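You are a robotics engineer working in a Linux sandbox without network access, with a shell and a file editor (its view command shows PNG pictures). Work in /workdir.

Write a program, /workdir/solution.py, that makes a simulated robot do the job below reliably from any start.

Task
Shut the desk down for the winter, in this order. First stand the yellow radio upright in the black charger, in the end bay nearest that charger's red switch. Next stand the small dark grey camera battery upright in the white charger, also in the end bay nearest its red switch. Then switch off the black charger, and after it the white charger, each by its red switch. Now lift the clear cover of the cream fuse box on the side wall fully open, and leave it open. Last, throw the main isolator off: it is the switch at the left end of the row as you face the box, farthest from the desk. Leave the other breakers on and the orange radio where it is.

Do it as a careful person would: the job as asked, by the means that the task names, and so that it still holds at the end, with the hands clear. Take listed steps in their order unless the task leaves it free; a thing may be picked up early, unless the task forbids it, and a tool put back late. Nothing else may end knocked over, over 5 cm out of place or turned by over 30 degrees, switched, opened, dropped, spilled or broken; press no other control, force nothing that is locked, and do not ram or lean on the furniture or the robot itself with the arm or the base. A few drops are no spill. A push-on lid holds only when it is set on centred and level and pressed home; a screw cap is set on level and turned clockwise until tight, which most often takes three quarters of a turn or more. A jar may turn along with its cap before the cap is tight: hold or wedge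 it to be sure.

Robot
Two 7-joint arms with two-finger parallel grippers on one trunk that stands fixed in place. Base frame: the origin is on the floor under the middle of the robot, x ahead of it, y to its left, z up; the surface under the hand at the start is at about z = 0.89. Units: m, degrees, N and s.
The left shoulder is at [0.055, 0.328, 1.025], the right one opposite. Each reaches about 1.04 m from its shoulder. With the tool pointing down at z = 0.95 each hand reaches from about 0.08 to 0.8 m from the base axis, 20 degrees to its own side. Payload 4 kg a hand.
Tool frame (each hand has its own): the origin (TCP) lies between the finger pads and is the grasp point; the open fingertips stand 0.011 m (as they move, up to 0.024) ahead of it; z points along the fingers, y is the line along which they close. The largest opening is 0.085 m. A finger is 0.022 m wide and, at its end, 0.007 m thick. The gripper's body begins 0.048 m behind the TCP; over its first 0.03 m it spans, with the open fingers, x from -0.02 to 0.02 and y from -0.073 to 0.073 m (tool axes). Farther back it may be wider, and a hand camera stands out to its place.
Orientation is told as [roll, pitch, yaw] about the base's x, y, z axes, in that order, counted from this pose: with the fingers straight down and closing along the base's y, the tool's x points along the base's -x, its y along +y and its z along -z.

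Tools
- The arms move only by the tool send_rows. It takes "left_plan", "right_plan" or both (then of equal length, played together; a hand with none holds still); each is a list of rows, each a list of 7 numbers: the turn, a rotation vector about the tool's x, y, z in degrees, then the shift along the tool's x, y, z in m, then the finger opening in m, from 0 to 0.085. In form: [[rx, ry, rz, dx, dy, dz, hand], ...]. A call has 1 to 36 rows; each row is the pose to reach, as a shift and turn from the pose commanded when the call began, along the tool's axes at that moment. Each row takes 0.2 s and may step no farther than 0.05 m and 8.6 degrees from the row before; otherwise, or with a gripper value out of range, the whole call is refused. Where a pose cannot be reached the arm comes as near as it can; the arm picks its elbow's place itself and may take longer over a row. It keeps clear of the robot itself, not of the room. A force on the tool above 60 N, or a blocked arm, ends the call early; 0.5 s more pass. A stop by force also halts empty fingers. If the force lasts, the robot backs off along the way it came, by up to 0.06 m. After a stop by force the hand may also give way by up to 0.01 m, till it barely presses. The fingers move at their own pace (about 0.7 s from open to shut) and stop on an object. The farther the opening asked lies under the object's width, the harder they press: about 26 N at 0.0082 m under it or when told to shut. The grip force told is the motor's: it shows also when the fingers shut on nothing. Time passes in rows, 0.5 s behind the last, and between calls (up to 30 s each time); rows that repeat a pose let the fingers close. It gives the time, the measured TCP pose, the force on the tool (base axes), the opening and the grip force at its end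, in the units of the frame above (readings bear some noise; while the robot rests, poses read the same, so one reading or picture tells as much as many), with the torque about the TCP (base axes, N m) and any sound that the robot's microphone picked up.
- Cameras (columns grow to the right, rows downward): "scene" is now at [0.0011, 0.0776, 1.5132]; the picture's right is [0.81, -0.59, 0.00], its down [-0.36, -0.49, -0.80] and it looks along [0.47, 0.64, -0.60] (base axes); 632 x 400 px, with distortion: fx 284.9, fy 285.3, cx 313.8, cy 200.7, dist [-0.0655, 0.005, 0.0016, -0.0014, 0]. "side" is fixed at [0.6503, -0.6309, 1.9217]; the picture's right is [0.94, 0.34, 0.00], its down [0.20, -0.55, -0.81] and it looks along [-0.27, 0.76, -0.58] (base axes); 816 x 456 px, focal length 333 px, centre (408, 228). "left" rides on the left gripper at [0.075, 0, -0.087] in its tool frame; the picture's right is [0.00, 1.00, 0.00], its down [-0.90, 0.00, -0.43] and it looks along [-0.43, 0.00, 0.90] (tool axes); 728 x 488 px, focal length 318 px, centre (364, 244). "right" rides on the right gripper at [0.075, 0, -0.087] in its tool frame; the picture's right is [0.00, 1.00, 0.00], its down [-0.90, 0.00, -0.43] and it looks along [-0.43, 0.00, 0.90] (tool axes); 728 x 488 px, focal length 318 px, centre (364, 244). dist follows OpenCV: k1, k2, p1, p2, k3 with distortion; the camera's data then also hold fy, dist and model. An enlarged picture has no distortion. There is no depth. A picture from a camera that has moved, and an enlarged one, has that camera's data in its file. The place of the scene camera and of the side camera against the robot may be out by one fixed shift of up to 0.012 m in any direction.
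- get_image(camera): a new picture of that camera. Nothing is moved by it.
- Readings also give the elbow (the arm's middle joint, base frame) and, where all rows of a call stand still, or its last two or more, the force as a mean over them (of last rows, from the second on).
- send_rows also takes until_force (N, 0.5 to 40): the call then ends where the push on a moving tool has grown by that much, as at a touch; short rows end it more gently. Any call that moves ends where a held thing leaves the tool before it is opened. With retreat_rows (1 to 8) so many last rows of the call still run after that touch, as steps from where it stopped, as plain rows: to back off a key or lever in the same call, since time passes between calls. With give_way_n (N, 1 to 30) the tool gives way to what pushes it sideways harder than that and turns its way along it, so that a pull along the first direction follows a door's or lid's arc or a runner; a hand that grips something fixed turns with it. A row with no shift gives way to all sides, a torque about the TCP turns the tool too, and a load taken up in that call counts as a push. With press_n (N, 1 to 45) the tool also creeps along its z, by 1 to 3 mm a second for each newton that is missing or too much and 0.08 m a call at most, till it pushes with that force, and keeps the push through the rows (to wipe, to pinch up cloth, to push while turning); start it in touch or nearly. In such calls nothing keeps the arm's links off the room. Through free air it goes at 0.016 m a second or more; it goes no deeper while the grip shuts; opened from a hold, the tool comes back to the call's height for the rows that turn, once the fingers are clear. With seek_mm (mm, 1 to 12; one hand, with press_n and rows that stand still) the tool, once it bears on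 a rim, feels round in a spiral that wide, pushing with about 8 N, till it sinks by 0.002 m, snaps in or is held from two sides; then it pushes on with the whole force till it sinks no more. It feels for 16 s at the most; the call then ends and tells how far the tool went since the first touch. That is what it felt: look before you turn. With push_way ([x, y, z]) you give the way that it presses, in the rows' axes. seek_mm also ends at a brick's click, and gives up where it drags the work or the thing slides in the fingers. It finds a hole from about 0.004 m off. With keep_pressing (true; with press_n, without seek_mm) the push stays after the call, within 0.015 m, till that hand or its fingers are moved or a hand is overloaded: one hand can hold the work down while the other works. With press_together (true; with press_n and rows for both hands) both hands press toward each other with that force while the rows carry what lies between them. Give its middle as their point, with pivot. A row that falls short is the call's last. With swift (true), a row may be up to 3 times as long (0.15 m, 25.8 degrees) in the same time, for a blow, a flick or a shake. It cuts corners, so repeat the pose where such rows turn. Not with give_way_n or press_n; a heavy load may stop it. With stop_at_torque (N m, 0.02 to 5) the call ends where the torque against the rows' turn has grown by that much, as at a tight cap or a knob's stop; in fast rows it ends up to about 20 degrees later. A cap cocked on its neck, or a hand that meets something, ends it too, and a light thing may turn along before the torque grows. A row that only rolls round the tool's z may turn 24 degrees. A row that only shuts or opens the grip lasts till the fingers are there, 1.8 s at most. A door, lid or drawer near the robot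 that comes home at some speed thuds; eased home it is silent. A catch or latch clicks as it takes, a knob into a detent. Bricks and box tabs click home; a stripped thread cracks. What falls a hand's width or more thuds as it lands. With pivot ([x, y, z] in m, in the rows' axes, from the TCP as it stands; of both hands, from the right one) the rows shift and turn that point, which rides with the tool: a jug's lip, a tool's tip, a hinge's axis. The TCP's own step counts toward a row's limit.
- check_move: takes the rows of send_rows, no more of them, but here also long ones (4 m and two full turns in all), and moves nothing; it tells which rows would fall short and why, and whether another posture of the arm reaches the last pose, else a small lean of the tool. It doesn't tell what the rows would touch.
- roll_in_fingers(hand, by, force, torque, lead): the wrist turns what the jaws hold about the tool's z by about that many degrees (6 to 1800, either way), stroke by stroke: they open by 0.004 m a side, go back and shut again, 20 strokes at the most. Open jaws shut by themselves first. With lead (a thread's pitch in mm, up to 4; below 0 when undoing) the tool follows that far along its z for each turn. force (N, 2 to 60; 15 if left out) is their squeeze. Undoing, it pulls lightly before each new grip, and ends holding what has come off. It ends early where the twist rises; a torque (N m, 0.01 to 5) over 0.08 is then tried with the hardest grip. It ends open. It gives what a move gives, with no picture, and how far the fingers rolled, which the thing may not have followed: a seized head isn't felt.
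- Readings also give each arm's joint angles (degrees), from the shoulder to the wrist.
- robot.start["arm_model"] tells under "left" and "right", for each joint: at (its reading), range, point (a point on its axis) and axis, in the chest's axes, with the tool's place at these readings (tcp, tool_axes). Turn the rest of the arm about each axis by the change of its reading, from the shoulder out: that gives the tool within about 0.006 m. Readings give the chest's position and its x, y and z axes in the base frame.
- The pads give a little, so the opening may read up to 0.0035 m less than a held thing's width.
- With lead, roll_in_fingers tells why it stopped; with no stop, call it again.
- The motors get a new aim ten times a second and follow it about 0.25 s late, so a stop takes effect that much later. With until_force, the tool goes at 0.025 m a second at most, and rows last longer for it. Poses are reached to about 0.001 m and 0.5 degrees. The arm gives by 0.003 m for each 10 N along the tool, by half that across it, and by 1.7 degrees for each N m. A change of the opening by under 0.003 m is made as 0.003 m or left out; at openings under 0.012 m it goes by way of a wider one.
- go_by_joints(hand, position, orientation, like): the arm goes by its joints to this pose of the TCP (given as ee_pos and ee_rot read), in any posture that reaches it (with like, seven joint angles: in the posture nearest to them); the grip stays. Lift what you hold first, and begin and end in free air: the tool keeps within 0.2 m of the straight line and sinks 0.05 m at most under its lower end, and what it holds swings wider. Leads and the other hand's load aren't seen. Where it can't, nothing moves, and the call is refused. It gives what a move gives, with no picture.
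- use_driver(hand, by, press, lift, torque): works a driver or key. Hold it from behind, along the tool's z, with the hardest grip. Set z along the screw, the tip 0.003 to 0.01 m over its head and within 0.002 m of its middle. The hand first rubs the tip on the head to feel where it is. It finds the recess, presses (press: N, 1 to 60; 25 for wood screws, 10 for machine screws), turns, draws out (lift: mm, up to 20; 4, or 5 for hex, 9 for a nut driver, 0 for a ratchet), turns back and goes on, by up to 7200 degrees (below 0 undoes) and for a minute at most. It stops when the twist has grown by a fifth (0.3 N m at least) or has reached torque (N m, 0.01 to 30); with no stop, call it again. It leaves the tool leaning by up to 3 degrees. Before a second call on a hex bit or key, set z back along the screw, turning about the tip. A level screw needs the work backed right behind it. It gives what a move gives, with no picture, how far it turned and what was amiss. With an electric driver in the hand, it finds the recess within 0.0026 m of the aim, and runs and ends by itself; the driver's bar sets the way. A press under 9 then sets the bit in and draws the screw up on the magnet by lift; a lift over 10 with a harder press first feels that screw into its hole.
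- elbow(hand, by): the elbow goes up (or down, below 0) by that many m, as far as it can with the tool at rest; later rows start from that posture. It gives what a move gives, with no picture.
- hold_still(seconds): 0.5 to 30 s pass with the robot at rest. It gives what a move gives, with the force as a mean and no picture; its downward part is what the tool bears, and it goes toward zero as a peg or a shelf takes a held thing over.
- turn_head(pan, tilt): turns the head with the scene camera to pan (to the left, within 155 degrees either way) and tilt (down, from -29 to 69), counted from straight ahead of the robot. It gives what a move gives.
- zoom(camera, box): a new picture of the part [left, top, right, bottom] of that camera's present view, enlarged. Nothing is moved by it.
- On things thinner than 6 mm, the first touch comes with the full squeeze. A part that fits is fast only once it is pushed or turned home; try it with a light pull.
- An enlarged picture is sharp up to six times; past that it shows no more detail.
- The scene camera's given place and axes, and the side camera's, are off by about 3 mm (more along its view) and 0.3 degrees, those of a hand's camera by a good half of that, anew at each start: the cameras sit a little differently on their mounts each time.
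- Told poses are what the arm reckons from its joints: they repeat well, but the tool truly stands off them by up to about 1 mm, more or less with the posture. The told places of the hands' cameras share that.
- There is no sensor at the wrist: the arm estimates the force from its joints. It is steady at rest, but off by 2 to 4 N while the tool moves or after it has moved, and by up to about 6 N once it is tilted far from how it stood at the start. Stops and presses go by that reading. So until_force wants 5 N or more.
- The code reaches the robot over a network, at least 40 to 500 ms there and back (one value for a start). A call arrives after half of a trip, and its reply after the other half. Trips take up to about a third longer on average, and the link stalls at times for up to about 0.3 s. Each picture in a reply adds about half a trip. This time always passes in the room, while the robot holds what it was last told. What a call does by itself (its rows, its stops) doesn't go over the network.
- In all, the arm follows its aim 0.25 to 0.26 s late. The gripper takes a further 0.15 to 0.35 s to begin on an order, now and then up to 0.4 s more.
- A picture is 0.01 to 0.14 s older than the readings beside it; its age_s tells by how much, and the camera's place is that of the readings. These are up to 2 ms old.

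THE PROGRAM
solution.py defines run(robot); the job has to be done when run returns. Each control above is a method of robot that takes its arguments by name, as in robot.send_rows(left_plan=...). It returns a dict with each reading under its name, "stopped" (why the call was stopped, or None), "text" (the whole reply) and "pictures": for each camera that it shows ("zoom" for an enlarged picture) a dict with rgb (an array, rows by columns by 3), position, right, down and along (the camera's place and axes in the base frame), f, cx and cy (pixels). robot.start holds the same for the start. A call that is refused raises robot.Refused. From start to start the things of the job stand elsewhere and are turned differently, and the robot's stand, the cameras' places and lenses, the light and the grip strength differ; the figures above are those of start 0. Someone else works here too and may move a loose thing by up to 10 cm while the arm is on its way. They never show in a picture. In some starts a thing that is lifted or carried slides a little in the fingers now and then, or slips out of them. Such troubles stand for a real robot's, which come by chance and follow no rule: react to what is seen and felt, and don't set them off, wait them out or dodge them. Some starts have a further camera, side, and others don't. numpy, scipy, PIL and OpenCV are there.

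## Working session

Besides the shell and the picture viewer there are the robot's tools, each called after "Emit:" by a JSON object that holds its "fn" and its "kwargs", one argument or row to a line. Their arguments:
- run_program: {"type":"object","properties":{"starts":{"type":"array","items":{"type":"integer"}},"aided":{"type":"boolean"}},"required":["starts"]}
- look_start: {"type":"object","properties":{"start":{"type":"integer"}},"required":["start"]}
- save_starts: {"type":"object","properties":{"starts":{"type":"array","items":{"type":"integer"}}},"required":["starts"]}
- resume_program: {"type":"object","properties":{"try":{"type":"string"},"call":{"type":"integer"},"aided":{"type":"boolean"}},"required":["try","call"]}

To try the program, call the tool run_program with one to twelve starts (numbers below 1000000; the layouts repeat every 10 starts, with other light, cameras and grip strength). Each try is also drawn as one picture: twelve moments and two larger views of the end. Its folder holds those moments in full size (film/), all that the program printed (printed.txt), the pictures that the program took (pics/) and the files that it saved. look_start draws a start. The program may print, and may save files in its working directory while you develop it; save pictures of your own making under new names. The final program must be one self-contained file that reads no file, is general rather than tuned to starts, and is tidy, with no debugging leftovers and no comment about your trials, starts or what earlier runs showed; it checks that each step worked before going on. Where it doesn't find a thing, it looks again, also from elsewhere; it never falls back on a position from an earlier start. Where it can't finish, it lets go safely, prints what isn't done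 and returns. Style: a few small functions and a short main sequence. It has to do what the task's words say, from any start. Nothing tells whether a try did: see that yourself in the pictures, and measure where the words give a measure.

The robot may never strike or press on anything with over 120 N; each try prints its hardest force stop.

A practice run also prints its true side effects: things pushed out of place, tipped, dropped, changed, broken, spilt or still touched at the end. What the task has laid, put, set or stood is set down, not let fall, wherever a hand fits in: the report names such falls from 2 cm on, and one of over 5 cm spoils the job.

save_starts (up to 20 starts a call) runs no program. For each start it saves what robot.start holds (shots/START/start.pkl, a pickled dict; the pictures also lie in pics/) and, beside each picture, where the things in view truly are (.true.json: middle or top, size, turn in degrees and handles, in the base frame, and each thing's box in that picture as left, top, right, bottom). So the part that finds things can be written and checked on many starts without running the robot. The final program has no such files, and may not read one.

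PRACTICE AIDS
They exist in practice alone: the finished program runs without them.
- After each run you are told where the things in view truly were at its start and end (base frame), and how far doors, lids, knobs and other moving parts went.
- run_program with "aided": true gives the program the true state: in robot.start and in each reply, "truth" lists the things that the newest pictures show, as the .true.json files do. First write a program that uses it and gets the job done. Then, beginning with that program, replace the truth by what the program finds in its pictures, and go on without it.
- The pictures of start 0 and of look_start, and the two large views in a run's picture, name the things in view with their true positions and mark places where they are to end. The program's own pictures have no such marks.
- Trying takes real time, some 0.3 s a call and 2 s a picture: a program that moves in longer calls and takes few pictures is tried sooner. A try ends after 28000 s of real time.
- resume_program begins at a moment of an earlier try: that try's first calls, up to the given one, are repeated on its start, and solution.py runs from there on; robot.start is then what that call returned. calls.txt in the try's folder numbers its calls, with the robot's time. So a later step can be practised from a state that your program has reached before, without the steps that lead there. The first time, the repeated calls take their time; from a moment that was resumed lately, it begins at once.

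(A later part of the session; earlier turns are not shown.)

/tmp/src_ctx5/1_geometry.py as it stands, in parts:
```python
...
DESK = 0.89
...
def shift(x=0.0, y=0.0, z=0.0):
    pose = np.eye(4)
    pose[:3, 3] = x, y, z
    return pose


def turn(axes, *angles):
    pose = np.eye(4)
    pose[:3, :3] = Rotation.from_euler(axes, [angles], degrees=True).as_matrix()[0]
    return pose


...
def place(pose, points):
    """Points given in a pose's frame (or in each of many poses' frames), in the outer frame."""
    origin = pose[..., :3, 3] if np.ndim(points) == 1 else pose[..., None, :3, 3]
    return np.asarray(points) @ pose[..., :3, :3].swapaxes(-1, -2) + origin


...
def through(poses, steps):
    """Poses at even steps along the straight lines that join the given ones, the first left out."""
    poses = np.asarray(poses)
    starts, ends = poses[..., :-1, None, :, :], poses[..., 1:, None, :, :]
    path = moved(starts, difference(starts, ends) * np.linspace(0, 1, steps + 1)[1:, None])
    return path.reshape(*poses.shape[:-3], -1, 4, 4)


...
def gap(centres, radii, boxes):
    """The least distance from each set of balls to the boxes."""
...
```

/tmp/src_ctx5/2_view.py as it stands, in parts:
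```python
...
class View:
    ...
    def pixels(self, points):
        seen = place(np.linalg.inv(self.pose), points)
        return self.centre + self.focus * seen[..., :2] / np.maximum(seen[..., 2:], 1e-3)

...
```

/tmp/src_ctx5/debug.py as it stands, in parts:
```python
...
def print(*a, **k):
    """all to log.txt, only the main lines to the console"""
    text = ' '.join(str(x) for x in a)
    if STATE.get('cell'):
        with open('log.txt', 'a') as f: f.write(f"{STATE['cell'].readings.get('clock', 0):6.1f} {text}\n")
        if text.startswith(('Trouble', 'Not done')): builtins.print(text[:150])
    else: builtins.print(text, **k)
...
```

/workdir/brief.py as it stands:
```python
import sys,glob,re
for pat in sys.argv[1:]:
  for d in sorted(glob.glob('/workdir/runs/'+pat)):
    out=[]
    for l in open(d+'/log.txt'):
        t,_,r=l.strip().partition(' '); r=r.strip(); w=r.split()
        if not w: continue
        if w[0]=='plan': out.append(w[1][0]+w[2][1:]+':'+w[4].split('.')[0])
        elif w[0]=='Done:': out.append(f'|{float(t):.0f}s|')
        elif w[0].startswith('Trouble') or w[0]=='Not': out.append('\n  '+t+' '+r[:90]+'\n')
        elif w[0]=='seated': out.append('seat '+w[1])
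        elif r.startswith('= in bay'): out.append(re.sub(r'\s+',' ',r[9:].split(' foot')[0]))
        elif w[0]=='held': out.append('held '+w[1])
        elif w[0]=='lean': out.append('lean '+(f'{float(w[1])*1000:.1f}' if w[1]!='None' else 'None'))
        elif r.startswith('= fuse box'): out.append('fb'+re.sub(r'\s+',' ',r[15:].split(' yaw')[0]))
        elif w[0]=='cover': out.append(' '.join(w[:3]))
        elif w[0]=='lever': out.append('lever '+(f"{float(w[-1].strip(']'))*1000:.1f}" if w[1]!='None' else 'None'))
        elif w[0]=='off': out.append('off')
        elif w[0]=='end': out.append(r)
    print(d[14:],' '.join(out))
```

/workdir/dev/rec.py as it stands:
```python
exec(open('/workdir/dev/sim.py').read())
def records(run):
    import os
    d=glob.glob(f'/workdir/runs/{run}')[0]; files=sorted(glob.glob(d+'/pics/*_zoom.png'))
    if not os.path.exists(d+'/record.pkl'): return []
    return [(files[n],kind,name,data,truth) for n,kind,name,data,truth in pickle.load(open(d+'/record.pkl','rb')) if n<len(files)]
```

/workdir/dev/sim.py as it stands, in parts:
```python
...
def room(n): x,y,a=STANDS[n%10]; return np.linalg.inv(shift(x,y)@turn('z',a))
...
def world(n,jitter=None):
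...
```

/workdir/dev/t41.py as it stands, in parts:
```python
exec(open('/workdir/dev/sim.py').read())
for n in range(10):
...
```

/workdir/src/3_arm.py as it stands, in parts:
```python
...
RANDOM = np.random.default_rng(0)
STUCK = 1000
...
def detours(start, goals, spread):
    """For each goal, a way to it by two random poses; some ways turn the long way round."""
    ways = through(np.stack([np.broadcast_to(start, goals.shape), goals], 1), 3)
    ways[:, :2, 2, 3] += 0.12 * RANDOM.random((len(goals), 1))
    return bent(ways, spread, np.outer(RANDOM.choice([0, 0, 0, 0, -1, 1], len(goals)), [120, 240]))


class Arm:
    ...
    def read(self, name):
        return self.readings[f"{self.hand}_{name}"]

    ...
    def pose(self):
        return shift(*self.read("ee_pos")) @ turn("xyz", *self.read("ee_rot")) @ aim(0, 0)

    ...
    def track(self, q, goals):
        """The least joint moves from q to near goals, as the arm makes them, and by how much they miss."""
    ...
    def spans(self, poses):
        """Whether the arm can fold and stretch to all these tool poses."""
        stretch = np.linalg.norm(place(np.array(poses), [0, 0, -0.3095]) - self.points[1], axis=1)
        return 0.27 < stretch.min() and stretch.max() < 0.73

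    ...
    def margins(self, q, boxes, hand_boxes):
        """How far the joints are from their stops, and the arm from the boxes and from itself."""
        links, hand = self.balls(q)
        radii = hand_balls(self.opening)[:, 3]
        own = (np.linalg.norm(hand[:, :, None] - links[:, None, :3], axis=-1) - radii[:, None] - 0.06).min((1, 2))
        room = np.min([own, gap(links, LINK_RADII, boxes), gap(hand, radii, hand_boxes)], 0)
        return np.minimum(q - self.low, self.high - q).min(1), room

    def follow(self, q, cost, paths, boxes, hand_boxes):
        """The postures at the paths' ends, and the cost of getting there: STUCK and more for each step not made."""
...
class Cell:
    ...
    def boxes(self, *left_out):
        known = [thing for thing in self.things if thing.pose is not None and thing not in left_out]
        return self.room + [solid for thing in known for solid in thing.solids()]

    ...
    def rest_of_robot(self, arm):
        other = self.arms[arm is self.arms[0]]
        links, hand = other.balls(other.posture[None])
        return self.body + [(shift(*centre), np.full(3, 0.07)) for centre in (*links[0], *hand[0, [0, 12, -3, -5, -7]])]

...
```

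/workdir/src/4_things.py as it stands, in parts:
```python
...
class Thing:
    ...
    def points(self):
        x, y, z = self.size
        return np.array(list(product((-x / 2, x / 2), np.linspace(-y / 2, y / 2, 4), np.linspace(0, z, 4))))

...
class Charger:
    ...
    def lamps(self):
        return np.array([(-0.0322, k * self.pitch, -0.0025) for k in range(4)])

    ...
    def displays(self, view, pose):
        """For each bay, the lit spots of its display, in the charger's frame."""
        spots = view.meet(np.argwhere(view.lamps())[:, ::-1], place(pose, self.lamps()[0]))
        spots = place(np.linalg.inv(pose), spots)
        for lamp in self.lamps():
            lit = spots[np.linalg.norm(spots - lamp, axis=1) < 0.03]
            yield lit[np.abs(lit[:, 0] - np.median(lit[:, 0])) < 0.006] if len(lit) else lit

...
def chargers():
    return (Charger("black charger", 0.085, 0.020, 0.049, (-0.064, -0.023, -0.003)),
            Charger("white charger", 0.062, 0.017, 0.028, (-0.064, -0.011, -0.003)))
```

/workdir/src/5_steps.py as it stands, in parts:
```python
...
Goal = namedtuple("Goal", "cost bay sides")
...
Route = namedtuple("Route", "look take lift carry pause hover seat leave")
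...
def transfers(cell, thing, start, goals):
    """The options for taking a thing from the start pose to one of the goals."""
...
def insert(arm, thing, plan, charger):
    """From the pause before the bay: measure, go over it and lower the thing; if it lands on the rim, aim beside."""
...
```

Emit:
{"fn": "run_program", "kwargs": {
  "starts": [111,112,113,115,116,118]
}}

```text
start 111: the program ran to its end; ended at 300 s after 79 calls; force stops 0; side effects: none; picture: runs/023_start111/film.png
truly, at the start (base frame, m): beach radio middle [0.677, -0.077, 0.982], turned -16.0 degrees; radio charger slot four top [0.948, -0.393, 0.915], turned -135.0 degrees; camera battery middle [0.635, -0.236, 0.911], turned -87.0 degrees; camera battery charger slot four top [0.689, -0.651, 0.915], turned -135.0 degrees; camera battery charger switch middle [0.64, -0.617, 0.922], turned to 50.0 degrees (shut 0.0, open 50.0); fuse box cover middle [0.796, 0.301, 1.407], turned to -0.0 degrees (shut 0.0, open 100.0); fuse box main breaker middle [0.725, 0.394, 1.431], turned to 28.0 degrees (shut -28.0, open 28.0); lesson card middle [0.366, -0.479, 0.89], turned -131.0 degrees; rubber stamp middle [0.239, -0.663, 0.929], turned -135.0 degrees; lantern switch middle [0.395, -0.727, 0.911], turned to -0.0 degrees (shut 0.0, open 50.0)
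truly, at the end (base frame, m): beach radio middle [0.745, -0.06, 0.982], turned -95.0 degrees; radio charger slot four top [0.948, -0.393, 0.915], turned -135.0 degrees; camera battery middle [0.635, -0.236, 0.911], turned -87.0 degrees; camera battery charger slot four top [0.689, -0.651, 0.915], turned -135.0 degrees; radio charger switch middle [0.89, -0.367, 0.922], turned to 50.0 degrees (shut 0.0, open 50.0); camera battery charger switch middle [0.64, -0.617, 0.922], turned to 50.0 degrees (shut 0.0, open 50.0); fuse box cover middle [0.796, 0.301, 1.407], turned to -0.0 degrees (shut 0.0, open 100.0); fuse box main breaker middle [0.725, 0.394, 1.431], turned to 28.0 degrees (shut -28.0, open 28.0); beach radio middle [0.847, -0.182, 0.982], turned -140.0 degrees; keys drawer of the desk middle [0.834, -0.18, 0.743], slid to 0.0 (shut 0.0, open 0.42); radio charger middle [1.024, -0.289, 0.911], turned -135.0 degrees
truly, parts that move: camera battery charger switch turns from 0 (shut) to 50 (open) degrees: 50 at the start, 50 to 50 on the way, 50 at the end; fuse box cover turns from 0 (shut) to 100 (open) degrees: -0 at the start, -0 to -0 on the way, -0 at the end; fuse box main breaker turns from -28 (shut) to 28 (open) degrees: 28 at the start, 28 to 28 on the way, 28 at the end; lantern switch turns from 0 (shut) to 50 (open) degrees: -0 at the start, -0 to -0 on the way, -0 at the end; lantern crank turns from 0 (shut) to 360 (open) degrees: 0 at the start, 0 to 0 on the way, 0 at the end; radio charger switch turns from 0 (shut) to 50 (open) degrees: 50 at the start, 50 to 50 on the way, 50 at the end; keys drawer of the desk slides from 0 (shut) to 420 (open) mm: 0 at the start, 0 to 0 on the way, 0 at the end; bands drawer of the desk slides from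 0 (shut) to 420 (open) mm: 0 at the start, 0 to 0 on the way, 0 at the end
Trouble: it is out of reach.
Trouble: it is out of reach.
Trouble: it is out of reach.
Trouble: it is out of reach.
Trouble: it is out of reach.
Trouble: the black charger is not where it was.
Not done: stand the yellow radio in the black charger.
Not done: stand the battery in the white charger.
Not done: switch off the black charger.
Not done: switch off the white charger.
Not done: open the fuse box.
Not done: throw the main isolator off.

start 112: the program ran to its end; ended at 235 s after 103 calls; force stops 0; side effects: none; picture: runs/023_start112/film.png
truly, at the start (base frame, m): beach radio middle [0.567, 0.442, 0.982], turned 97.0 degrees; radio charger slot four top [0.798, 0.543, 0.915], turned -90.0 degrees; camera battery middle [0.619, 0.168, 0.911], turned -167.0 degrees; camera battery charger slot four top [0.798, 0.177, 0.915], turned -90.0 degrees; radio charger switch middle [0.739, 0.52, 0.922], turned to 50.0 degrees (shut 0.0, open 50.0); camera battery charger switch middle [0.739, 0.166, 0.922], turned to 50.0 degrees (shut 0.0, open 50.0); fuse box cover middle [0.2, 0.925, 1.407], turned to -0.0 degrees (shut 0.0, open 100.0); fuse box main breaker middle [0.084, 0.941, 1.431], turned to 28.0 degrees (shut -28.0, open 28.0); brass token middle [0.512, -0.42, 0.895], turned -91.0 degrees; brass token middle [0.513, -0.456, 0.895], turned -89.0 degrees; rubber stamp middle [0.488, -0.15, 0.929], turned -90.0 degrees; brass token middle [0.549, -0.42, 0.895], turned -88.0 degrees; small pot for sun cream middle [0.588, -0.28, 0.923], turned 61.0 degrees; brass token middle [0.513, -0.492, 0.895], turned -88.0 degrees; brass token middle [0.549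, -0.456, 0.895], turned -87.0 degrees; brass token middle [0.585, -0.42, 0.895], turned -94.0 degrees
truly, at the end (base frame, m): beach radio middle [0.793, 0.542, 1.007], turned 89.0 degrees; radio charger slot four top [0.792, 0.541, 0.915], turned -91.0 degrees; camera battery middle [0.79, 0.176, 0.936], turned -92.0 degrees; camera battery charger slot four top [0.791, 0.175, 0.915], turned -92.0 degrees; camera battery charger switch middle [0.723, 0.166, 0.922], turned to -0.0 degrees (shut 0.0, open 50.0); fuse box cover middle [0.2, 0.905, 1.521], turned to 100.0 degrees (shut 0.0, open 100.0); fuse box main breaker middle [0.084, 0.941, 1.414], turned to -28.0 degrees (shut -28.0, open 28.0); fuse box lights breaker middle [0.11, 0.946, 1.429], turned to 28.0 degrees (shut -28.0, open 28.0); fuse box sockets breaker middle [0.128, 0.946, 1.429], turned to 28.0 degrees (shut -28.0, open 28.0); fuse box oven breaker middle [0.29, 0.946, 1.429], turned to 28.0 degrees (shut -28.0, open 28.0)
truly, parts that move: radio charger switch turns from 0 (shut) to 50 (open) degrees: 50 at the start, -0 to 50 on the way, -0 at the end; camera battery charger switch turns from 0 (shut) to 50 (open) degrees: 50 at the start, -0 to 50 on the way, -0 at the end; fuse box cover turns from 0 (shut) to 100 (open) degrees: -0 at the start, -0 to 100 on the way, 100 at the end; fuse box main breaker turns from -28 (shut) to 28 (open) degrees: 28 at the start, -28 to 28 on the way, -28 at the end; keys drawer of the desk slides from 0 (shut) to 420 (open) mm: 0 at the start, 0 to 0 on the way, 0 at the end; first aid cabinet door turns from 0 (shut) to 105 (open) degrees: 0 at the start, 0 to 0 on the way, 0 at the end; bands drawer of the desk slides from 0 (shut) to 420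 (open) mm: 0 at the start, 0 to 0 on the way, 0 at the end; lantern crank turns from 0 (shut) to 360 (open) degrees: 0 at the start, 0 to 0 on the way, 0 at the end

start 113: the program ran to its end; ended at 241 s after 114 calls; force stops 0; side effects: none; picture: runs/023_start113/film.png
truly, at the start (base frame, m): beach radio middle [0.614, -0.432, 0.982], turned -87.0 degrees; radio charger slot four top [0.877, -0.464, 0.915], turned -135.0 degrees; camera battery middle [0.471, -0.389, 0.911], turned -53.0 degrees; camera battery charger slot four top [0.619, -0.722, 0.915], turned -135.0 degrees; radio charger switch middle [0.819, -0.437, 0.922], turned to 50.0 degrees (shut 0.0, open 50.0); camera battery charger switch middle [0.569, -0.688, 0.922], turned to 50.0 degrees (shut 0.0, open 50.0); fuse box cover middle [0.725, 0.23, 1.407], turned to -0.0 degrees (shut 0.0, open 100.0); fuse box main breaker middle [0.654, 0.323, 1.431], turned to 28.0 degrees (shut -28.0, open 28.0); lesson card middle [0.296, -0.55, 0.89], turned -131.0 degrees; fuse box lights breaker middle [0.676, 0.308, 1.429], turned to 28.0 degrees (shut -28.0, open 28.0); fuse box sockets breaker middle [0.688, 0.295, 1.429], turned to 28.0 degrees (shut -28.0, open 28.0); beach radio middle [0.776, -0.253, 0.982], turned -140.0 degrees
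truly, at the end (base frame, m): beach radio middle [0.877, -0.461, 1.007], turned -134.0 degrees; radio charger slot four top [0.877, -0.463, 0.915], turned -135.0 degrees; camera battery middle [0.619, -0.722, 0.936], turned 45.0 degrees; camera battery charger slot four top [0.617, -0.721, 0.915], turned -135.0 degrees; radio charger switch middle [0.813, -0.431, 0.922], turned to -0.0 degrees (shut 0.0, open 50.0); camera battery charger switch middle [0.561, -0.68, 0.922], turned to -0.0 degrees (shut 0.0, open 50.0); fuse box cover middle [0.71, 0.215, 1.521], turned to 100.0 degrees (shut 0.0, open 100.0); fuse box main breaker middle [0.654, 0.323, 1.414], turned to -28.0 degrees (shut -28.0, open 28.0); fuse box lights breaker middle [0.676, 0.308, 1.429], turned to 28.0 degrees (shut -28.0, open 28.0); fuse box sockets breaker middle [0.688, 0.295, 1.429], turned to 28.0 degrees (shut -28.0, open 28.0); fuse box oven breaker middle [0.803, 0.181, 1.429], turned to 28.0 degrees (shut -28.0, open 28.0); rubber stamp middle [0.168, -0.734, 0.929], turned -135.0 degrees; lesson card middle [0.296, -0.55, 0.89], turned -131.0 degrees; lantern crank middle [0.378, -0.864, 1.061], turned to 0.0 degrees (shut 0.0, open 360.0); lantern switch middle [0.324, -0.798, 0.911], turned to -0.0 degrees (shut 0.0, open 50.0); small pot for sun cream middle [0.147, -0.897, 0.923], turned 16.0 degrees
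truly, parts that move: radio charger switch turns from 0 (shut) to 50 (open) degrees: 50 at the start, -0 to 50 on the way, -0 at the end; camera battery charger switch turns from 0 (shut) to 50 (open) degrees: 50 at the start, -0 to 50 on the way, -0 at the end; fuse box cover turns from 0 (shut) to 100 (open) degrees: -0 at the start, -0 to 100 on the way, 100 at the end; fuse box main breaker turns from -28 (shut) to 28 (open) degrees: 28 at the start, -28 to 28 on the way, -28 at the end; fuse box lights breaker turns from -28 (shut) to 28 (open) degrees: 28 at the start, 28 to 28 on the way, 28 at the end; fuse box sockets breaker turns from -28 (shut) to 28 (open) degrees: 28 at the start, 28 to 28 on the way, 28 at the end; lantern switch turns from 0 (shut) to 50 (open) degrees: -0 at the start, -0 to -0 on the way, -0 at the end; lantern crank turns from 0 (shut) to 360 (open) degrees: 0 at the start, 0 to 0 on the way, 0 at the end

start 115: the program ran to its end; ended at 220 s after 104 calls; force stops 0; side effects: none; picture: runs/023_start115/film.png
truly, at the start (base frame, m): beach radio middle [0.489, 0.436, 0.982], turned 157.0 degrees; radio charger slot four top [0.798, 0.543, 0.915], turned -90.0 degrees; camera battery middle [0.536, 0.33, 0.911], turned -166.0 degrees; camera battery charger slot four top [0.798, 0.177, 0.915], turned -90.0 degrees; radio charger switch middle [0.739, 0.52, 0.922], turned to 50.0 degrees (shut 0.0, open 50.0); camera battery charger switch middle [0.739, 0.166, 0.922], turned to 50.0 degrees (shut 0.0, open 50.0); fuse box cover middle [0.2, 0.925, 1.407], turned to -0.0 degrees (shut 0.0, open 100.0); fuse box main breaker middle [0.084, 0.941, 1.431], turned to 28.0 degrees (shut -28.0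, open 28.0); brass token middle [0.512, -0.42, 0.895], turned -91.0 degrees; brass token middle [0.513, -0.456, 0.895], turned -89.0 degrees; rubber stamp middle [0.488, -0.15, 0.929], turned -90.0 degrees; brass token middle [0.549, -0.42, 0.895], turned -88.0 degrees; small pot for sun cream middle [0.588, -0.28, 0.923], turned 61.0 degrees; brass token middle [0.513, -0.492, 0.895], turned -88.0 degrees; brass token middle [0.549, -0.456, 0.895], turned -87.0 degrees; brass token middle [0.585, -0.42, 0.895], turned -94.0 degrees
truly, at the end (base frame, m): beach radio middle [0.795, 0.542, 1.007], turned 89.0 degrees; radio charger slot four top [0.795, 0.542, 0.915], turned -91.0 degrees; camera battery middle [0.79, 0.176, 0.936], turned 89.0 degrees; camera battery charger slot four top [0.792, 0.176, 0.915], turned -91.0 degrees; radio charger switch middle [0.726, 0.52, 0.922], turned to -0.0 degrees (shut 0.0, open 50.0); camera battery charger switch middle [0.723, 0.166, 0.922], turned to -0.0 degrees (shut 0.0, open 50.0); fuse box cover middle [0.2, 0.905, 1.521], turned to 100.0 degrees (shut 0.0, open 100.0); fuse box main breaker middle [0.084, 0.941, 1.414], turned to -28.0 degrees (shut -28.0, open 28.0); fuse box lights breaker middle [0.11, 0.946, 1.429], turned to 28.0 degrees (shut -28.0, open 28.0); fuse box sockets breaker middle [0.128, 0.946, 1.429], turned to 28.0 degrees (shut -28.0, open 28.0); fuse box oven breaker middle [0.29, 0.946, 1.429], turned to 28.0 degrees (shut -28.0, open 28.0)
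truly, parts that move: radio charger switch turns from 0 (shut) to 50 (open) degrees: 50 at the start, -0 to 50 on the way, -0 at the end; camera battery charger switch turns from 0 (shut) to 50 (open) degrees: 50 at the start, -0 to 50 on the way, -0 at the end; fuse box cover turns from 0 (shut) to 100 (open) degrees: -0 at the start, -0 to 100 on the way, 100 at the end; fuse box main breaker turns from -28 (shut) to 28 (open) degrees: 28 at the start, -28 to 28 on the way, -28 at the end; keys drawer of the desk slides from 0 (shut) to 420 (open) mm: 0 at the start, 0 to 0 on the way, 0 at the end; bands drawer of the desk slides from 0 (shut) to 420 (open) mm: 0 at the start, 0 to 0 on the way, 0 at the end; first aid cabinet door turns from 0 (shut) to 105 (open) degrees: 0 at the start, 0 to 0 on the way, 0 at the end; lantern switch turns from 0 (shut) to 50 (open) degrees: -0 at the start, -0 to -0 on the way, -0 at the end

start 116: the program ran to its end; ended at 239 s after 106 calls; force stops 0; side effects: none; picture: runs/023_start116/film.png
truly, at the start (base frame, m): beach radio middle [0.486, -0.301, 0.982], turned -159.0 degrees; radio charger slot four top [0.877, -0.464, 0.915], turned -135.0 degrees; camera battery middle [0.621, -0.279, 0.911], turned 80.0 degrees; camera battery charger slot four top [0.619, -0.722, 0.915], turned -135.0 degrees; radio charger switch middle [0.819, -0.437, 0.922], turned to 50.0 degrees (shut 0.0, open 50.0); camera battery charger switch middle [0.569, -0.688, 0.922], turned to 50.0 degrees (shut 0.0, open 50.0); fuse box cover middle [0.725, 0.23, 1.407], turned to -0.0 degrees (shut 0.0, open 100.0); fuse box main breaker middle [0.654, 0.323, 1.431], turned to 28.0 degrees (shut -28.0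, open 28.0); lesson card middle [0.296, -0.55, 0.89], turned -131.0 degrees; beach radio middle [0.776, -0.253, 0.982], turned -140.0 degrees
truly, at the end (base frame, m): beach radio middle [0.877, -0.462, 1.007], turned -135.0 degrees; radio charger slot four top [0.877, -0.463, 0.915], turned -135.0 degrees; camera battery middle [0.616, -0.721, 0.936], turned 44.0 degrees; camera battery charger slot four top [0.616, -0.72, 0.915], turned -136.0 degrees; camera battery charger switch middle [0.56, -0.679, 0.922], turned to -0.0 degrees (shut 0.0, open 50.0); fuse box cover middle [0.71, 0.215, 1.521], turned to 100.0 degrees (shut 0.0, open 100.0); fuse box main breaker middle [0.654, 0.323, 1.414], turned to -28.0 degrees (shut -28.0, open 28.0); fuse box lights breaker middle [0.676, 0.308, 1.429], turned to 28.0 degrees (shut -28.0, open 28.0); fuse box sockets breaker middle [0.688, 0.295, 1.429], turned to 28.0 degrees (shut -28.0, open 28.0); fuse box oven breaker middle [0.803, 0.181, 1.429], turned to 28.0 degrees (shut -28.0, open 28.0); rubber stamp middle [0.168, -0.734, 0.929], turned -135.0 degrees; lesson card middle [0.296, -0.55, 0.89], turned -131.0 degrees; lantern crank middle [0.378, -0.864, 1.061], turned to 0.0 degrees (shut 0.0, open 360.0); lantern switch middle [0.324, -0.798, 0.911], turned to -0.0 degrees (shut 0.0, open 50.0); small pot for sun cream middle [0.147, -0.897, 0.923], turned 16.0 degrees
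truly, parts that move: radio charger switch turns from 0 (shut) to 50 (open) degrees: 50 at the start, -0 to 50 on the way, -0 at the end; camera battery charger switch turns from 0 (shut) to 50 (open) degrees: 50 at the start, -0 to 50 on the way, -0 at the end; fuse box cover turns from 0 (shut) to 100 (open) degrees: -0 at the start, -0 to 100 on the way, 100 at the end; fuse box main breaker turns from -28 (shut) to 28 (open) degrees: 28 at the start, -28 to 28 on the way, -28 at the end; lantern switch turns from 0 (shut) to 50 (open) degrees: -0 at the start, -0 to -0 on the way, -0 at the end; lantern crank turns from 0 (shut) to 360 (open) degrees: 0 at the start, 0 to 0 on the way, 0 at the end; keys drawer of the desk slides from 0 (shut) to 420 (open) mm: 0 at the start, 0 to 0 on the way, 0 at the end; bands drawer of the desk slides from 0 (shut) to 420 (open) mm: 0 at the start, 0 to 0 on the way, 0 at the end

start 118: the program ran to its end; ended at 256 s after 102 calls; force stops 0; side effects: none; picture: runs/023_start118/film.png
truly, at the start (base frame, m): beach radio middle [0.405, 0.372, 0.982], turned 161.0 degrees; radio charger slot four top [0.698, 0.543, 0.915], turned -90.0 degrees; camera battery middle [0.564, 0.22, 0.911], turned -159.0 degrees; camera battery charger slot four top [0.698, 0.177, 0.915], turned -90.0 degrees; camera battery charger switch middle [0.639, 0.166, 0.922], turned to 50.0 degrees (shut 0.0, open 50.0); fuse box cover middle [0.1, 0.925, 1.407], turned to -0.0 degrees (shut 0.0, open 100.0); fuse box main breaker middle [-0.016, 0.941, 1.431], turned to 28.0 degrees (shut -28.0, open 28.0); small pot for sun cream middle [0.488, -0.28, 0.923], turned 61.0 degrees; brass token middle [0.412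, -0.42, 0.895], turned -91.0 degrees; brass token middle [0.449, -0.42, 0.895], turned -88.0 degrees; brass token middle [0.413, -0.456, 0.895], turned -89.0 degrees; brass token middle [0.485, -0.42, 0.895], turned -94.0 degrees; brass token middle [0.449, -0.456, 0.895], turned -87.0 degrees; rubber stamp middle [0.388, -0.15, 0.929], turned -90.0 degrees; brass token middle [0.413, -0.492, 0.895], turned -88.0 degrees; brass token middle [0.484, -0.457, 0.895], turned -89.0 degrees
truly, at the end (base frame, m): beach radio middle [0.699, 0.544, 1.007], turned 90.0 degrees; radio charger slot four top [0.697, 0.542, 0.915], turned -90.0 degrees; camera battery middle [0.694, 0.177, 0.936], turned -91.0 degrees; camera battery charger slot four top [0.696, 0.177, 0.915], turned -91.0 degrees; radio charger switch middle [0.628, 0.52, 0.922], turned to -0.0 degrees (shut 0.0, open 50.0); camera battery charger switch middle [0.627, 0.166, 0.922], turned to -0.0 degrees (shut 0.0, open 50.0); fuse box cover middle [0.1, 0.905, 1.521], turned to 100.0 degrees (shut 0.0, open 100.0); fuse box main breaker middle [-0.016, 0.941, 1.414], turned to -28.0 degrees (shut -28.0, open 28.0); fuse box lights breaker middle [0.01, 0.946, 1.429], turned to 28.0 degrees (shut -28.0, open 28.0); fuse box sockets breaker middle [0.028, 0.946, 1.429], turned to 28.0 degrees (shut -28.0, open 28.0); fuse box oven breaker middle [0.19, 0.946, 1.429], turned to 28.0 degrees (shut -28.0, open 28.0); coin middle [0.412, -0.578, 0.895], turned -90.0 degrees; coin middle [0.412, -0.54, 0.895], turned -90.0 degrees; desk bell plunger middle [0.448, -0.73, 0.945], slid to -0.0 (shut 0.0, open 0.003); brass token middle [0.413, -0.492, 0.895], turned -88.0 degrees; brass token middle [0.413,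 -0.456, 0.895], turned -89.0 degrees
truly, parts that move: camera battery charger switch turns from 0 (shut) to 50 (open) degrees: 50 at the start, -0 to 50 on the way, -0 at the end; fuse box cover turns from 0 (shut) to 100 (open) degrees: -0 at the start, -0 to 100 on the way, 100 at the end; fuse box main breaker turns from -28 (shut) to 28 (open) degrees: 28 at the start, -28 to 28 on the way, -28 at the end; radio charger switch turns from 0 (shut) to 50 (open) degrees: 50 at the start, -0 to 50 on the way, -0 at the end; desk bell plunger slides from 0 (shut) to 3 (open) mm: -0 at the start, -0 to -0 on the way, -0 at the end; bands drawer of the desk slides from 0 (shut) to 420 (open) mm: 0 at the start, 0 to 0 on the way, 0 at the end; keys drawer of the desk slides from 0 (shut) to 420 (open) mm: 0 at the start, 0 to 0 on the way, 0 at the end; first aid cabinet door turns from 0 (shut) to 105 (open) degrees: 0 at the start, 0 to 0 on the way, 0 at the end
```

```bash
cd /workdir; python3 brief.py '023*' | cut -c1-600; grep -v "orange" runs/023_start111/log.txt | cut -c1-150 | head -90
```

```text
023_start111 l0:1 r0:2 |34s| r1:12 held 0.90 r0:2 
  85.6 Trouble: it is out of reach.
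 
  91.5 Trouble: it is out of reach.
 
  114.4 Trouble: it is out of reach.
 
  134.7 Trouble: it is out of reach.
 
  157.7 Trouble: it is out of reach.
 l2:14 held 1.00 l0:1 r4:11 held 0.93 
  299.4 Trouble: the black charger is not where it was.
 
  299.4 Not done: stand the yellow radio in the black charger.
 
  299.4 Not done: stand the battery in the white charger.
 
  299.4 Not done: switch off the black charger.
 
  299.4 Not done: switch off the white charger.
 
  299.4 Not done: open the fuse box.
 
  299.4 Not done: throw the main isolator off.
 end real 780
023_start112 l0:1 r0:2 |30s| l0:5 held 0.88 seat -0.7 l0:2 |66s| l0:1 l2:8 held 1.00 seat -1.3 l1:2 |118s| l0:2 lean 3.7 lean -6.1 |132s| l0:1 lean 3.0 lean -5.5 |146s| l0:1 l0:0 l0:0 l0:1 l0:1 l0:3 cover True 0.0026 |201s| l0:2 l0:1 l0:2 lever -0.2 lever -18.8 |235s| end real 543
023_start113 l0:1 r0:2 |40s| r1:7 off held 0.95 seat 20.3 held 0.95 seat 1.6 r0:2 |84s| r1:2 r1:7 held 0.69 seat 0.4 r0:1 |127s| r0:2 lean 3.5 lean -5.7 |139s| r0:1 lean 3.0 lean -5.9 |152s| r0:2 off l0:2 l0:2 l0:2 off l0:1 l0:0 l0:0 l0:0 l0:2 cover True 0.0022 |214s| l0:1 l0:0 l0:2 lever 0.6 lever -17.3 |241s| end real 626
023_start115 l0:1 r0:2 |26s| l1:6 held 0.90 seat -0.1 l1:4 |68s| l0:2 l1:8 held 0.94 seat 1.2 l0:1 |112s| l1:4 lean 3.3 lean -5.8 |124s| l0:1 lean 3.5 lean -5.5 |136s| l0:2 l0:2 l0:1 l0:1 l0:1 l1:4 off cover True 0.0029 |187s| l0:1 l0:1 off l2:2 off lever -0.1 lever -18.9 |220s| end real 563
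023_start116 l0:1 r0:2 |37s| r2:7 held 0.88 seat -0.7 r0:2 |79s| r0:1 r0:6 held 0.65 seat 0.4 r0:1 |123s| r0:2 lean 2.9 lean -6.2 |135s| r0:1 lean 3.2 lean -5.9 |147s| r1:3 r0:2 r0:2 r0:0 r1:2 l3:1 l0:2 cover True 0.0077 |213s| l0:1 l0:0 l0:1 lever -0.1 lever -18.7 |239s| end real 586
023_start118 l0:1 r0:2 |33s| l2:7 held 1.00 seat 1.7 l0:2 |84s| l0:1 l0:8 off held 0.71 seat -3.3 l0:2 |135s| l1:3 lean 4.1 lean -4.6 |150s| l0:2 lean 3.5 lean -5.9 |164s| l1:1 l0:0 l0:0 l0:0 l1:3 cover True 0.0040 |220s| l0:2 l0:1 l1:3 lever 0.4 lever -18.0 |255s| end real 571
   0.0    plan left e0 cost 1.7 own 0.0/0.0 of 8
   9.8    plan right e0 cost 2.2 own 0.0/0.0 of 8
  23.6    white charger: 3 lamps, err 1.9 [0.7581 -0.4634 0.9139] yaw -134.9 tilt 0.0
  23.6    white charger: 3 lamps, err 1.9 [0.8019 -0.4195 0.9139] yaw -134.9 tilt 0.0
  23.6    white charger: 3 lamps, err 1.9 [0.7163 -0.5968 0.9139] yaw 45.1 tilt 0.0
  23.6    white charger: 3 lamps, err 1.9 [0.6726 -0.6407 0.9139] yaw 45.1 tilt 0.0
  23.6    yellow radio: score 0.90 [0.6576 -0.0722 0.8900] yaw 167.7 tilt 0.0 [0.9, 0.86]
  23.6    battery: score 0.91 [0.6165 -0.2303 0.8900] yaw 90.5 tilt 0.0 [0.91, 0.9, 0.77, 0.77]
  34.1    black charger: 3 lamps, err 1.5 [0.9881 -0.3253 0.9139] yaw 44.6 tilt 0.0
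  34.1    black charger: 3 lamps, err 1.5 [0.9276 -0.3850 0.9139] yaw 44.6 tilt 0.0
  34.1 Done: find the chargers.
  35.7    yellow radio: score 0.91 [0.6598 -0.0730 0.8900] yaw 169.3 tilt 0.0 [0.91, 0.91, 0.87]
  35.7    battery: score 0.94 [0.6190 -0.2314 0.8900] yaw 90.8 tilt 0.0 [0.94, 0.94, 0.93, 0.72]
  35.7    waysides 99 99 99 99 8 99 99 99 99 10 9 99 10 13 9 10 99 99 99
  35.7    plan right e1 cost 12.4 own 10.3/9.3 of 473
  55.0    yellow radio: score 0.74 [0.6768 -0.0789 0.8900] yaw 164.2 tilt 0.0 [0.74, 0.13]
  57.5    yellow radio: score 0.73 [0.6770 -0.0789 0.8900] yaw 164.4 tilt 0.0 [0.73, 0.73]
  69.0    held 0.90
  77.5    plan right e0 cost 2.6 own 0.0/0.0 of 8
  85.6 Trouble: it is out of reach.
  89.3    black charger: 3 lamps, err 1.5 [0.9881 -0.3253 0.9139] yaw 44.6 tilt 0.0
  89.3    black charger: 3 lamps, err 1.5 [0.9276 -0.3850 0.9139] yaw 44.6 tilt 0.0
  89.3    yellow radio: score 0.86 [0.5156 -0.2591 0.8900] yaw -134.2 tilt 0.0 [0.86, 0.71, 0.69, 0.27]
  89.3    battery: score 0.94 [0.6187 -0.2316 0.8900] yaw 90.5 tilt 0.0 [0.94, 0.94, 0.94, 0.76]
  91.5    yellow radio: score 0.86 [0.5157 -0.2591 0.8900] yaw -135.0 tilt 0.0 [0.86, 0.86, 0.61, 0.27]
  91.5    battery: score 0.94 [0.6187 -0.2316 0.8900] yaw 90.5 tilt 0.0 [0.94, 0.94, 0.94, 0.82]
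  91.5    waysides 99 10 99 99 99 99 99 99 99 99 99 99 99 99 99 99 99 99 99
  91.5    waysides 99 11 9 9 99 11 99 99 99 99 99 99
  91.5 Trouble: it is out of reach.
 112.1    black charger: 3 lamps, err 1.5 [0.9881 -0.3253 0.9139] yaw 44.6 tilt 0.0
 112.1    black charger: 3 lamps, err 1.5 [0.9276 -0.3850 0.9139] yaw 44.6 tilt 0.0
 112.1    yellow radio: score 0.86 [0.5158 -0.2592 0.8900] yaw -135.1 tilt 0.0 [0.86, 0.86, 0.73, 0.28]
 112.1    battery: score 0.94 [0.6195 -0.2318 0.8900] yaw 92.3 tilt 0.0 [0.94, 0.94, 0.94, 0.81]
 114.4    yellow radio: score 0.86 [0.5157 -0.2591 0.8900] yaw 45.0 tilt 0.0 [0.86, 0.86, 0.73, 0.26]
 114.4    battery: score 0.94 [0.6196 -0.2318 0.8900] yaw 92.8 tilt 0.0 [0.94, 0.94, 0.94, 0.8]
 114.4    waysides 99 99 99 99 99 99 99 99 99 99 99 99 99 99 99 99 99 99 99
 114.4    waysides 99 99 10 9 99 11 99 99 99 99 99 99
 114.4 Trouble: it is out of reach.
 132.5    black charger: 3 lamps, err 1.5 [0.9881 -0.3253 0.9139] yaw 44.6 tilt 0.0
 132.5    black charger: 3 lamps, err 1.5 [0.9276 -0.3850 0.9139] yaw 44.6 tilt 0.0
 132.5    yellow radio: score 0.86 [0.5157 -0.2592 0.8900] yaw -135.0 tilt 0.0 [0.86, 0.86, 0.71, 0.27]
 132.5    battery: score 0.94 [0.6195 -0.2318 0.8900] yaw 92.3 tilt 0.0 [0.94, 0.94, 0.94, 0.8]
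 134.7    yellow radio: score 0.86 [0.5156 -0.2591 0.8900] yaw -134.6 tilt 0.0 [0.86, 0.86, 0.61, 0.26]
 134.7    battery: score 0.94 [0.6195 -0.2318 0.8900] yaw 92.3 tilt 0.0 [0.94, 0.94, 0.94, 0.82]
 134.7    waysides 99 10 99 99 99 99 99 99 99 99 99 99 99 99 99 99 99 99 99
 134.7    waysides 99 11 9 9 99 12 99 99 99 99 99 99
 134.7 Trouble: it is out of reach.
 155.4    black charger: 3 lamps, err 1.5 [0.9881 -0.3253 0.9139] yaw 44.6 tilt 0.0
 155.4    black charger: 3 lamps, err 1.5 [0.9276 -0.3850 0.9139] yaw 44.6 tilt 0.0
 155.4    yellow radio: score 0.86 [0.5157 -0.2591 0.8900] yaw -135.0 tilt 0.0 [0.86, 0.86, 0.72, 0.26]
 155.4    battery: score 0.94 [0.6188 -0.2316 0.8900] yaw 91.2 tilt 0.0 [0.94, 0.94, 0.94, 0.82]
 157.7    yellow radio: score 0.86 [0.5157 -0.2591 0.8900] yaw -135.1 tilt 0.0 [0.86, 0.86, 0.61, 0.25]
 157.7    battery: score 0.94 [0.6190 -0.2316 0.8900] yaw 91.3 tilt 0.0 [0.94, 0.94, 0.94, 0.81]
 157.7    waysides 99 99 99 99 99 99 99 99 99 99 99 99 99 99 99 99 99 99 99
 157.7    waysides 99 99 10 9 99 99 99 99 99 99 99 99
 157.7 Trouble: it is out of reach.
 175.2    black charger: 3 lamps, err 1.5 [0.9881 -0.3253 0.9139] yaw 44.6 tilt 0.0
 175.2    black charger: 3 lamps, err 1.5 [0.9276 -0.3850 0.9139] yaw 44.6 tilt 0.0
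 175.2    yellow radio: score 0.86 [0.5157 -0.2591 0.8900] yaw -135.0 tilt 0.0 [0.86, 0.86, 0.67, 0.26]
 175.2    battery: score 0.94 [0.6190 -0.2317 0.8900] yaw 91.1 tilt 0.0 [0.94, 0.94, 0.94, 0.78]
 177.6    yellow radio: score 0.86 [0.5157 -0.2591 0.8900] yaw -135.0 tilt 0.0 [0.86, 0.86, 0.67, 0.27]
 177.6    battery: score 0.95 [0.6194 -0.2316 0.8900] yaw 93.9 tilt 0.0 [0.95, 0.94, 0.94, 0.79]
 177.6    waysides 99 9 99 99 99 99 99 99 99 99 99 99 99 99 99 99 99 11 99
 177.6    plan left e2 cost 14.8 own 12.3/10.2 of 100
 201.9    yellow radio: score 0.80 [0.5318 -0.2671 0.8900] yaw -136.0 tilt 0.0 [0.8, 0.74]
 204.2    yellow radio: score 0.73 [0.5315 -0.2668 0.8900] yaw 44.6 tilt 0.0 [0.73, 0.73]
 212.7    held 1.00
 221.4    plan left e0 cost 1.5 own 0.0/0.0 of 8
 228.6    plan right e4 cost 11.3 own 7.7/7.7 of 2
 244.1    yellow radio: score 0.80 [0.7456 -0.0608 0.8900] yaw 86.2 tilt 0.0 [0.8, 0.8]
 246.4    yellow radio: score 0.80 [0.7452 -0.0608 0.8900] yaw 85.4 tilt 0.0 [0.8, 0.8]
 258.6    held 0.93
 299.4 Trouble: the black charger is not where it was.
 299.4 Not done: stand the yellow radio in the black charger.
 299.4 Not done: stand the battery in the white charger.
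 299.4 Not done: switch off the black charger.
 299.4 Not done: switch off the white charger.
 299.4 Not done: open the fuse box.
 299.4 Not done: throw the main isolator off.
 299.4 end real 780
```

```bash
cd /workdir/dev; cat > t42.py <<'E'
exec(open('/workdir/dev/rec.py').read())
R=[r for r in records('023_start111') if r[1] in('refit','held')]
print([(r[0][-12:-9],r[1]) for r in R])
print(np.degrees(np.arccos(-R[-2][3][1][2,2])), R[-2][3][0][:3,3], R[-1][3][0][:3,3])
a=[cv2.imread(r[0]) for r in R[-1:]]
v=pic(R[-1][0]); ch=chargers()[0]; ch.pose=R[-1][3][0]; px=dist(v.origin,ch.pose[:3,3])/v.focus
for lit in ch.displays(v,ch.pose): print(len(lit), lit.mean(0) if len(lit) else '', lit.std(0) if len(lit) else '')
for p in v.pixels(place(ch.pose,ch.lamps())): cv2.circle(a[0],tuple(p.astype(int)),4,(255,0,255),1)
cv2.imwrite('/workdir/v/a.png',a[0])
E
python3 t42.py
```

```text
[('032', 'held'), ('075', 'held'), ('093', 'held'), ('094', 'refit')]
58.00000000000001 [ 0.8456 -0.3597  0.9545] [ 0.9276 -0.385   0.9139]
61 [-0.006   0.0077 -0.0025] [0.0012 0.0046 0.    ]
107 [-0.0065  0.0912 -0.0025] [0.0015 0.0055 0.    ]
81 [-0.007   0.1777 -0.0025] [0.0012 0.0048 0.    ]
0  
```

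View /workdir/v/a.png

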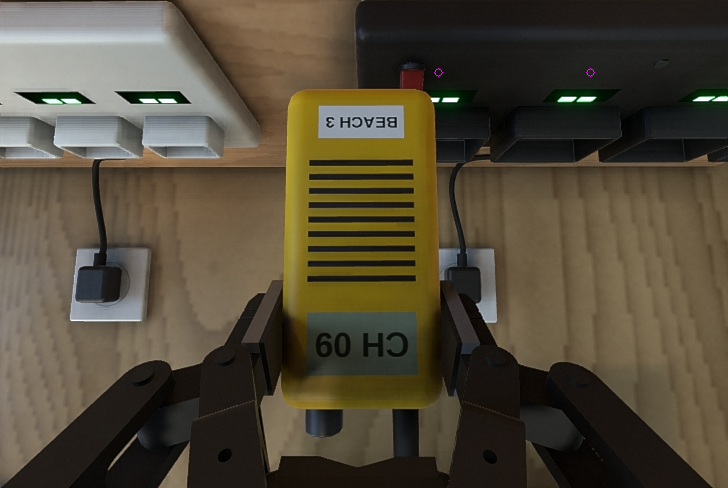

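```bash
cd /workdir/dev; cat > t44.py <<'E'
exec(open('/workdir/dev/sim.py').read())
import collections
np.set_printoptions(precision=2)
with contextlib.redirect_stdout(io.StringIO()): cell,yel,ora,bat,black,white,R=world(1)
ora.pose=R@shift(.478,.52,DESK)@turn('z',-5)
arm=cell.arms[1]; print(np.degrees(arm.low),np.degrees(arm.high),np.degrees(arm.posture))
goal=Goal(0,black.pose,(0,180))
def diag(spot):
    opts=[o for o in transfers(cell,yel,spot,[goal]) if arm.spans(o.poses)]
    fin=[o for o in opts if o.cost<np.inf]
    desc=collections.Counter((round(np.degrees(np.arccos(-o.poses[1][2,2]))),o.note.height) for o in fin)
    if not fin: return f'{len(opts)} span, 0 free'
    poses=np.array([o.poses for o in fin]); which=RANDOM.integers(len(fin),size=1500)
    robot=cell.rest_of_robot(arm); boxes=robot+cell.desk+cell.boxes()
    ways=detours(arm.pose,poses[which,0],1); q,c=arm.follow(np.tile(arm.posture,(1500,1)),np.zeros(1500),through(np.insert(ways,0,arm.pose,1),10),boxes,boxes)
    ok=c<STUCK; q=q[ok]; paths=through(np.insert(poses,0,poses[:,0],1),9)[which[ok],8:]; why=collections.Counter(); alive=np.ones(len(q),bool)
    for k,g in enumerate(paths.swapaxes(0,1)):
        after,miss=arm.track(q,g); slack,room=arm.margins(after,boxes,robot); sw=np.abs(after-q).max(1)
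        for i in np.flatnonzero(alive):
            r='miss' if miss[i]>.002 else 'swing' if sw[i]>.5 else f'j{np.minimum(after[i]-arm.low,arm.high-after[i]).argmin()+1}' if slack[i]<.09 else 'room' if room[i]<.012 else None
            if r: alive[i]=False; why[Route._fields[(k+8)//9]+':'+r]+=1
        q=after
    return f'{len(fin)}/{len(opts)} min {min(o.cost for o in fin):.1f} {dict(desc)} transit {ok.sum()} alive {alive.sum()} {dict(why.most_common(4))}'
for x,y,az in product((-.18,-.27,-.36),(-.3,-.2,-.1),(0,40)):
    spot=black.pose@shift(x,y,-.025)@turn('z',az)
    print(x,y,az,f'{gap(place(spot,yel.points()),0,cell.boxes(yel)):.2f}',diag(spot))
E
OMP_NUM_THREADS=1 python3 t44.py
```

```text
[-175. -126. -175.    2. -175. -117. -175.] [175. 126. 175. 145. 175. 117. 175.] [ -27.83   -7.48   41.97   83.31    5.12  102.23 -109.36]
-0.18 -0.3 0 0.08 6/31 min 5.5 {(58, 0.06): 1, (58, 0.12): 1, (58, 0.21): 1, (62, 0.06): 1, (62, 0.12): 1, (62, 0.21): 1} transit 3 alive 3 {}
-0.18 -0.3 40 0.06 7 span, 0 free
-0.18 -0.2 0 0.08 8/31 min 5.6 {(58, 0.015): 1, (58, 0.06): 1, (58, 0.12): 1, (58, 0.21): 1, (62, 0.015): 1, (62, 0.06): 1, (62, 0.12): 1, (62, 0.21): 1} transit 3 alive 3 {}
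-0.18 -0.2 40 0.06 8/15 min 5.5 {(58, 0.015): 1, (58, 0.06): 1, (58, 0.12): 1, (58, 0.21): 1, (62, 0.015): 1, (62, 0.06): 1, (62, 0.12): 1, (62, 0.21): 1} transit 20 alive 8 {'carry:j5': 8, 'carry:j1': 2, 'take:room': 1, 'carry:j7': 1}
-0.18 -0.1 0 0.08 31 span, 0 free
-0.18 -0.1 40 0.07 8/23 min 5.6 {(58, 0.015): 1, (58, 0.06): 1, (58, 0.12): 1, (58, 0.21): 1, (62, 0.015): 1, (62, 0.06): 1, (62, 0.12): 1, (62, 0.21): 1} transit 63 alive 20 {'carry:j7': 24, 'take:j7': 5, 'carry:miss': 5, 'pause:j7': 3}
-0.27 -0.3 0 0.14 8/31 min 5.5 {(58, 0.015): 1, (58, 0.06): 1, (58, 0.12): 1, (58, 0.21): 1, (62, 0.015): 1, (62, 0.06): 1, (62, 0.12): 1, (62, 0.21): 1} transit 5 alive 5 {}
-0.27 -0.3 40 0.14 0 span, 0 free
-0.27 -0.2 0 0.05 7/31 min 5.6 {(58, 0.015): 1, (58, 0.06): 1, (58, 0.12): 1, (58, 0.21): 1, (62, 0.06): 1, (62, 0.12): 1, (62, 0.21): 1} transit 3 alive 3 {}
-0.27 -0.2 40 0.06 0 span, 0 free
-0.27 -0.1 0 0.02 8/31 min 5.8 {(58, 0.015): 1, (58, 0.06): 1, (58, 0.12): 1, (58, 0.21): 1, (62, 0.015): 1, (62, 0.06): 1, (62, 0.12): 1, (62, 0.21): 1} transit 3 alive 3 {}
-0.27 -0.1 40 0.02 8/23 min 5.7 {(58, 0.015): 1, (58, 0.06): 1, (58, 0.12): 1, (58, 0.21): 1, (62, 0.015): 1, (62, 0.06): 1, (62, 0.12): 1, (62, 0.21): 1} transit 30 alive 26 {'take:j7': 2, 'lift:miss': 1, 'lift:room': 1}
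-0.36 -0.3 0 0.14 8/31 min 5.5 {(58, 0.015): 1, (58, 0.06): 1, (58, 0.12): 1, (58, 0.21): 1, (62, 0.015): 1, (62, 0.06): 1, (62, 0.12): 1, (62, 0.21): 1} transit 4 alive 4 {}
-0.36 -0.3 40 0.14 0 span, 0 free
-0.36 -0.2 0 0.04 7/31 min 5.6 {(58, 0.015): 1, (58, 0.06): 1, (58, 0.12): 1, (58, 0.21): 1, (62, 0.06): 1, (62, 0.12): 1, (62, 0.21): 1} transit 7 alive 7 {}
-0.36 -0.2 40 0.05 0 span, 0 free
-0.36 -0.1 0 0.00 6/31 min 5.9 {(58, 0.06): 1, (58, 0.12): 1, (58, 0.21): 1, (62, 0.06): 1, (62, 0.12): 1, (62, 0.21): 1} transit 7 alive 7 {}
-0.36 -0.1 40 0.00 6/15 min 6.2 {(58, 0.06): 1, (58, 0.12): 1, (58, 0.21): 1, (62, 0.06): 1, (62, 0.12): 1, (62, 0.21): 1} transit 17 alive 16 {'carry:j1': 1}
```

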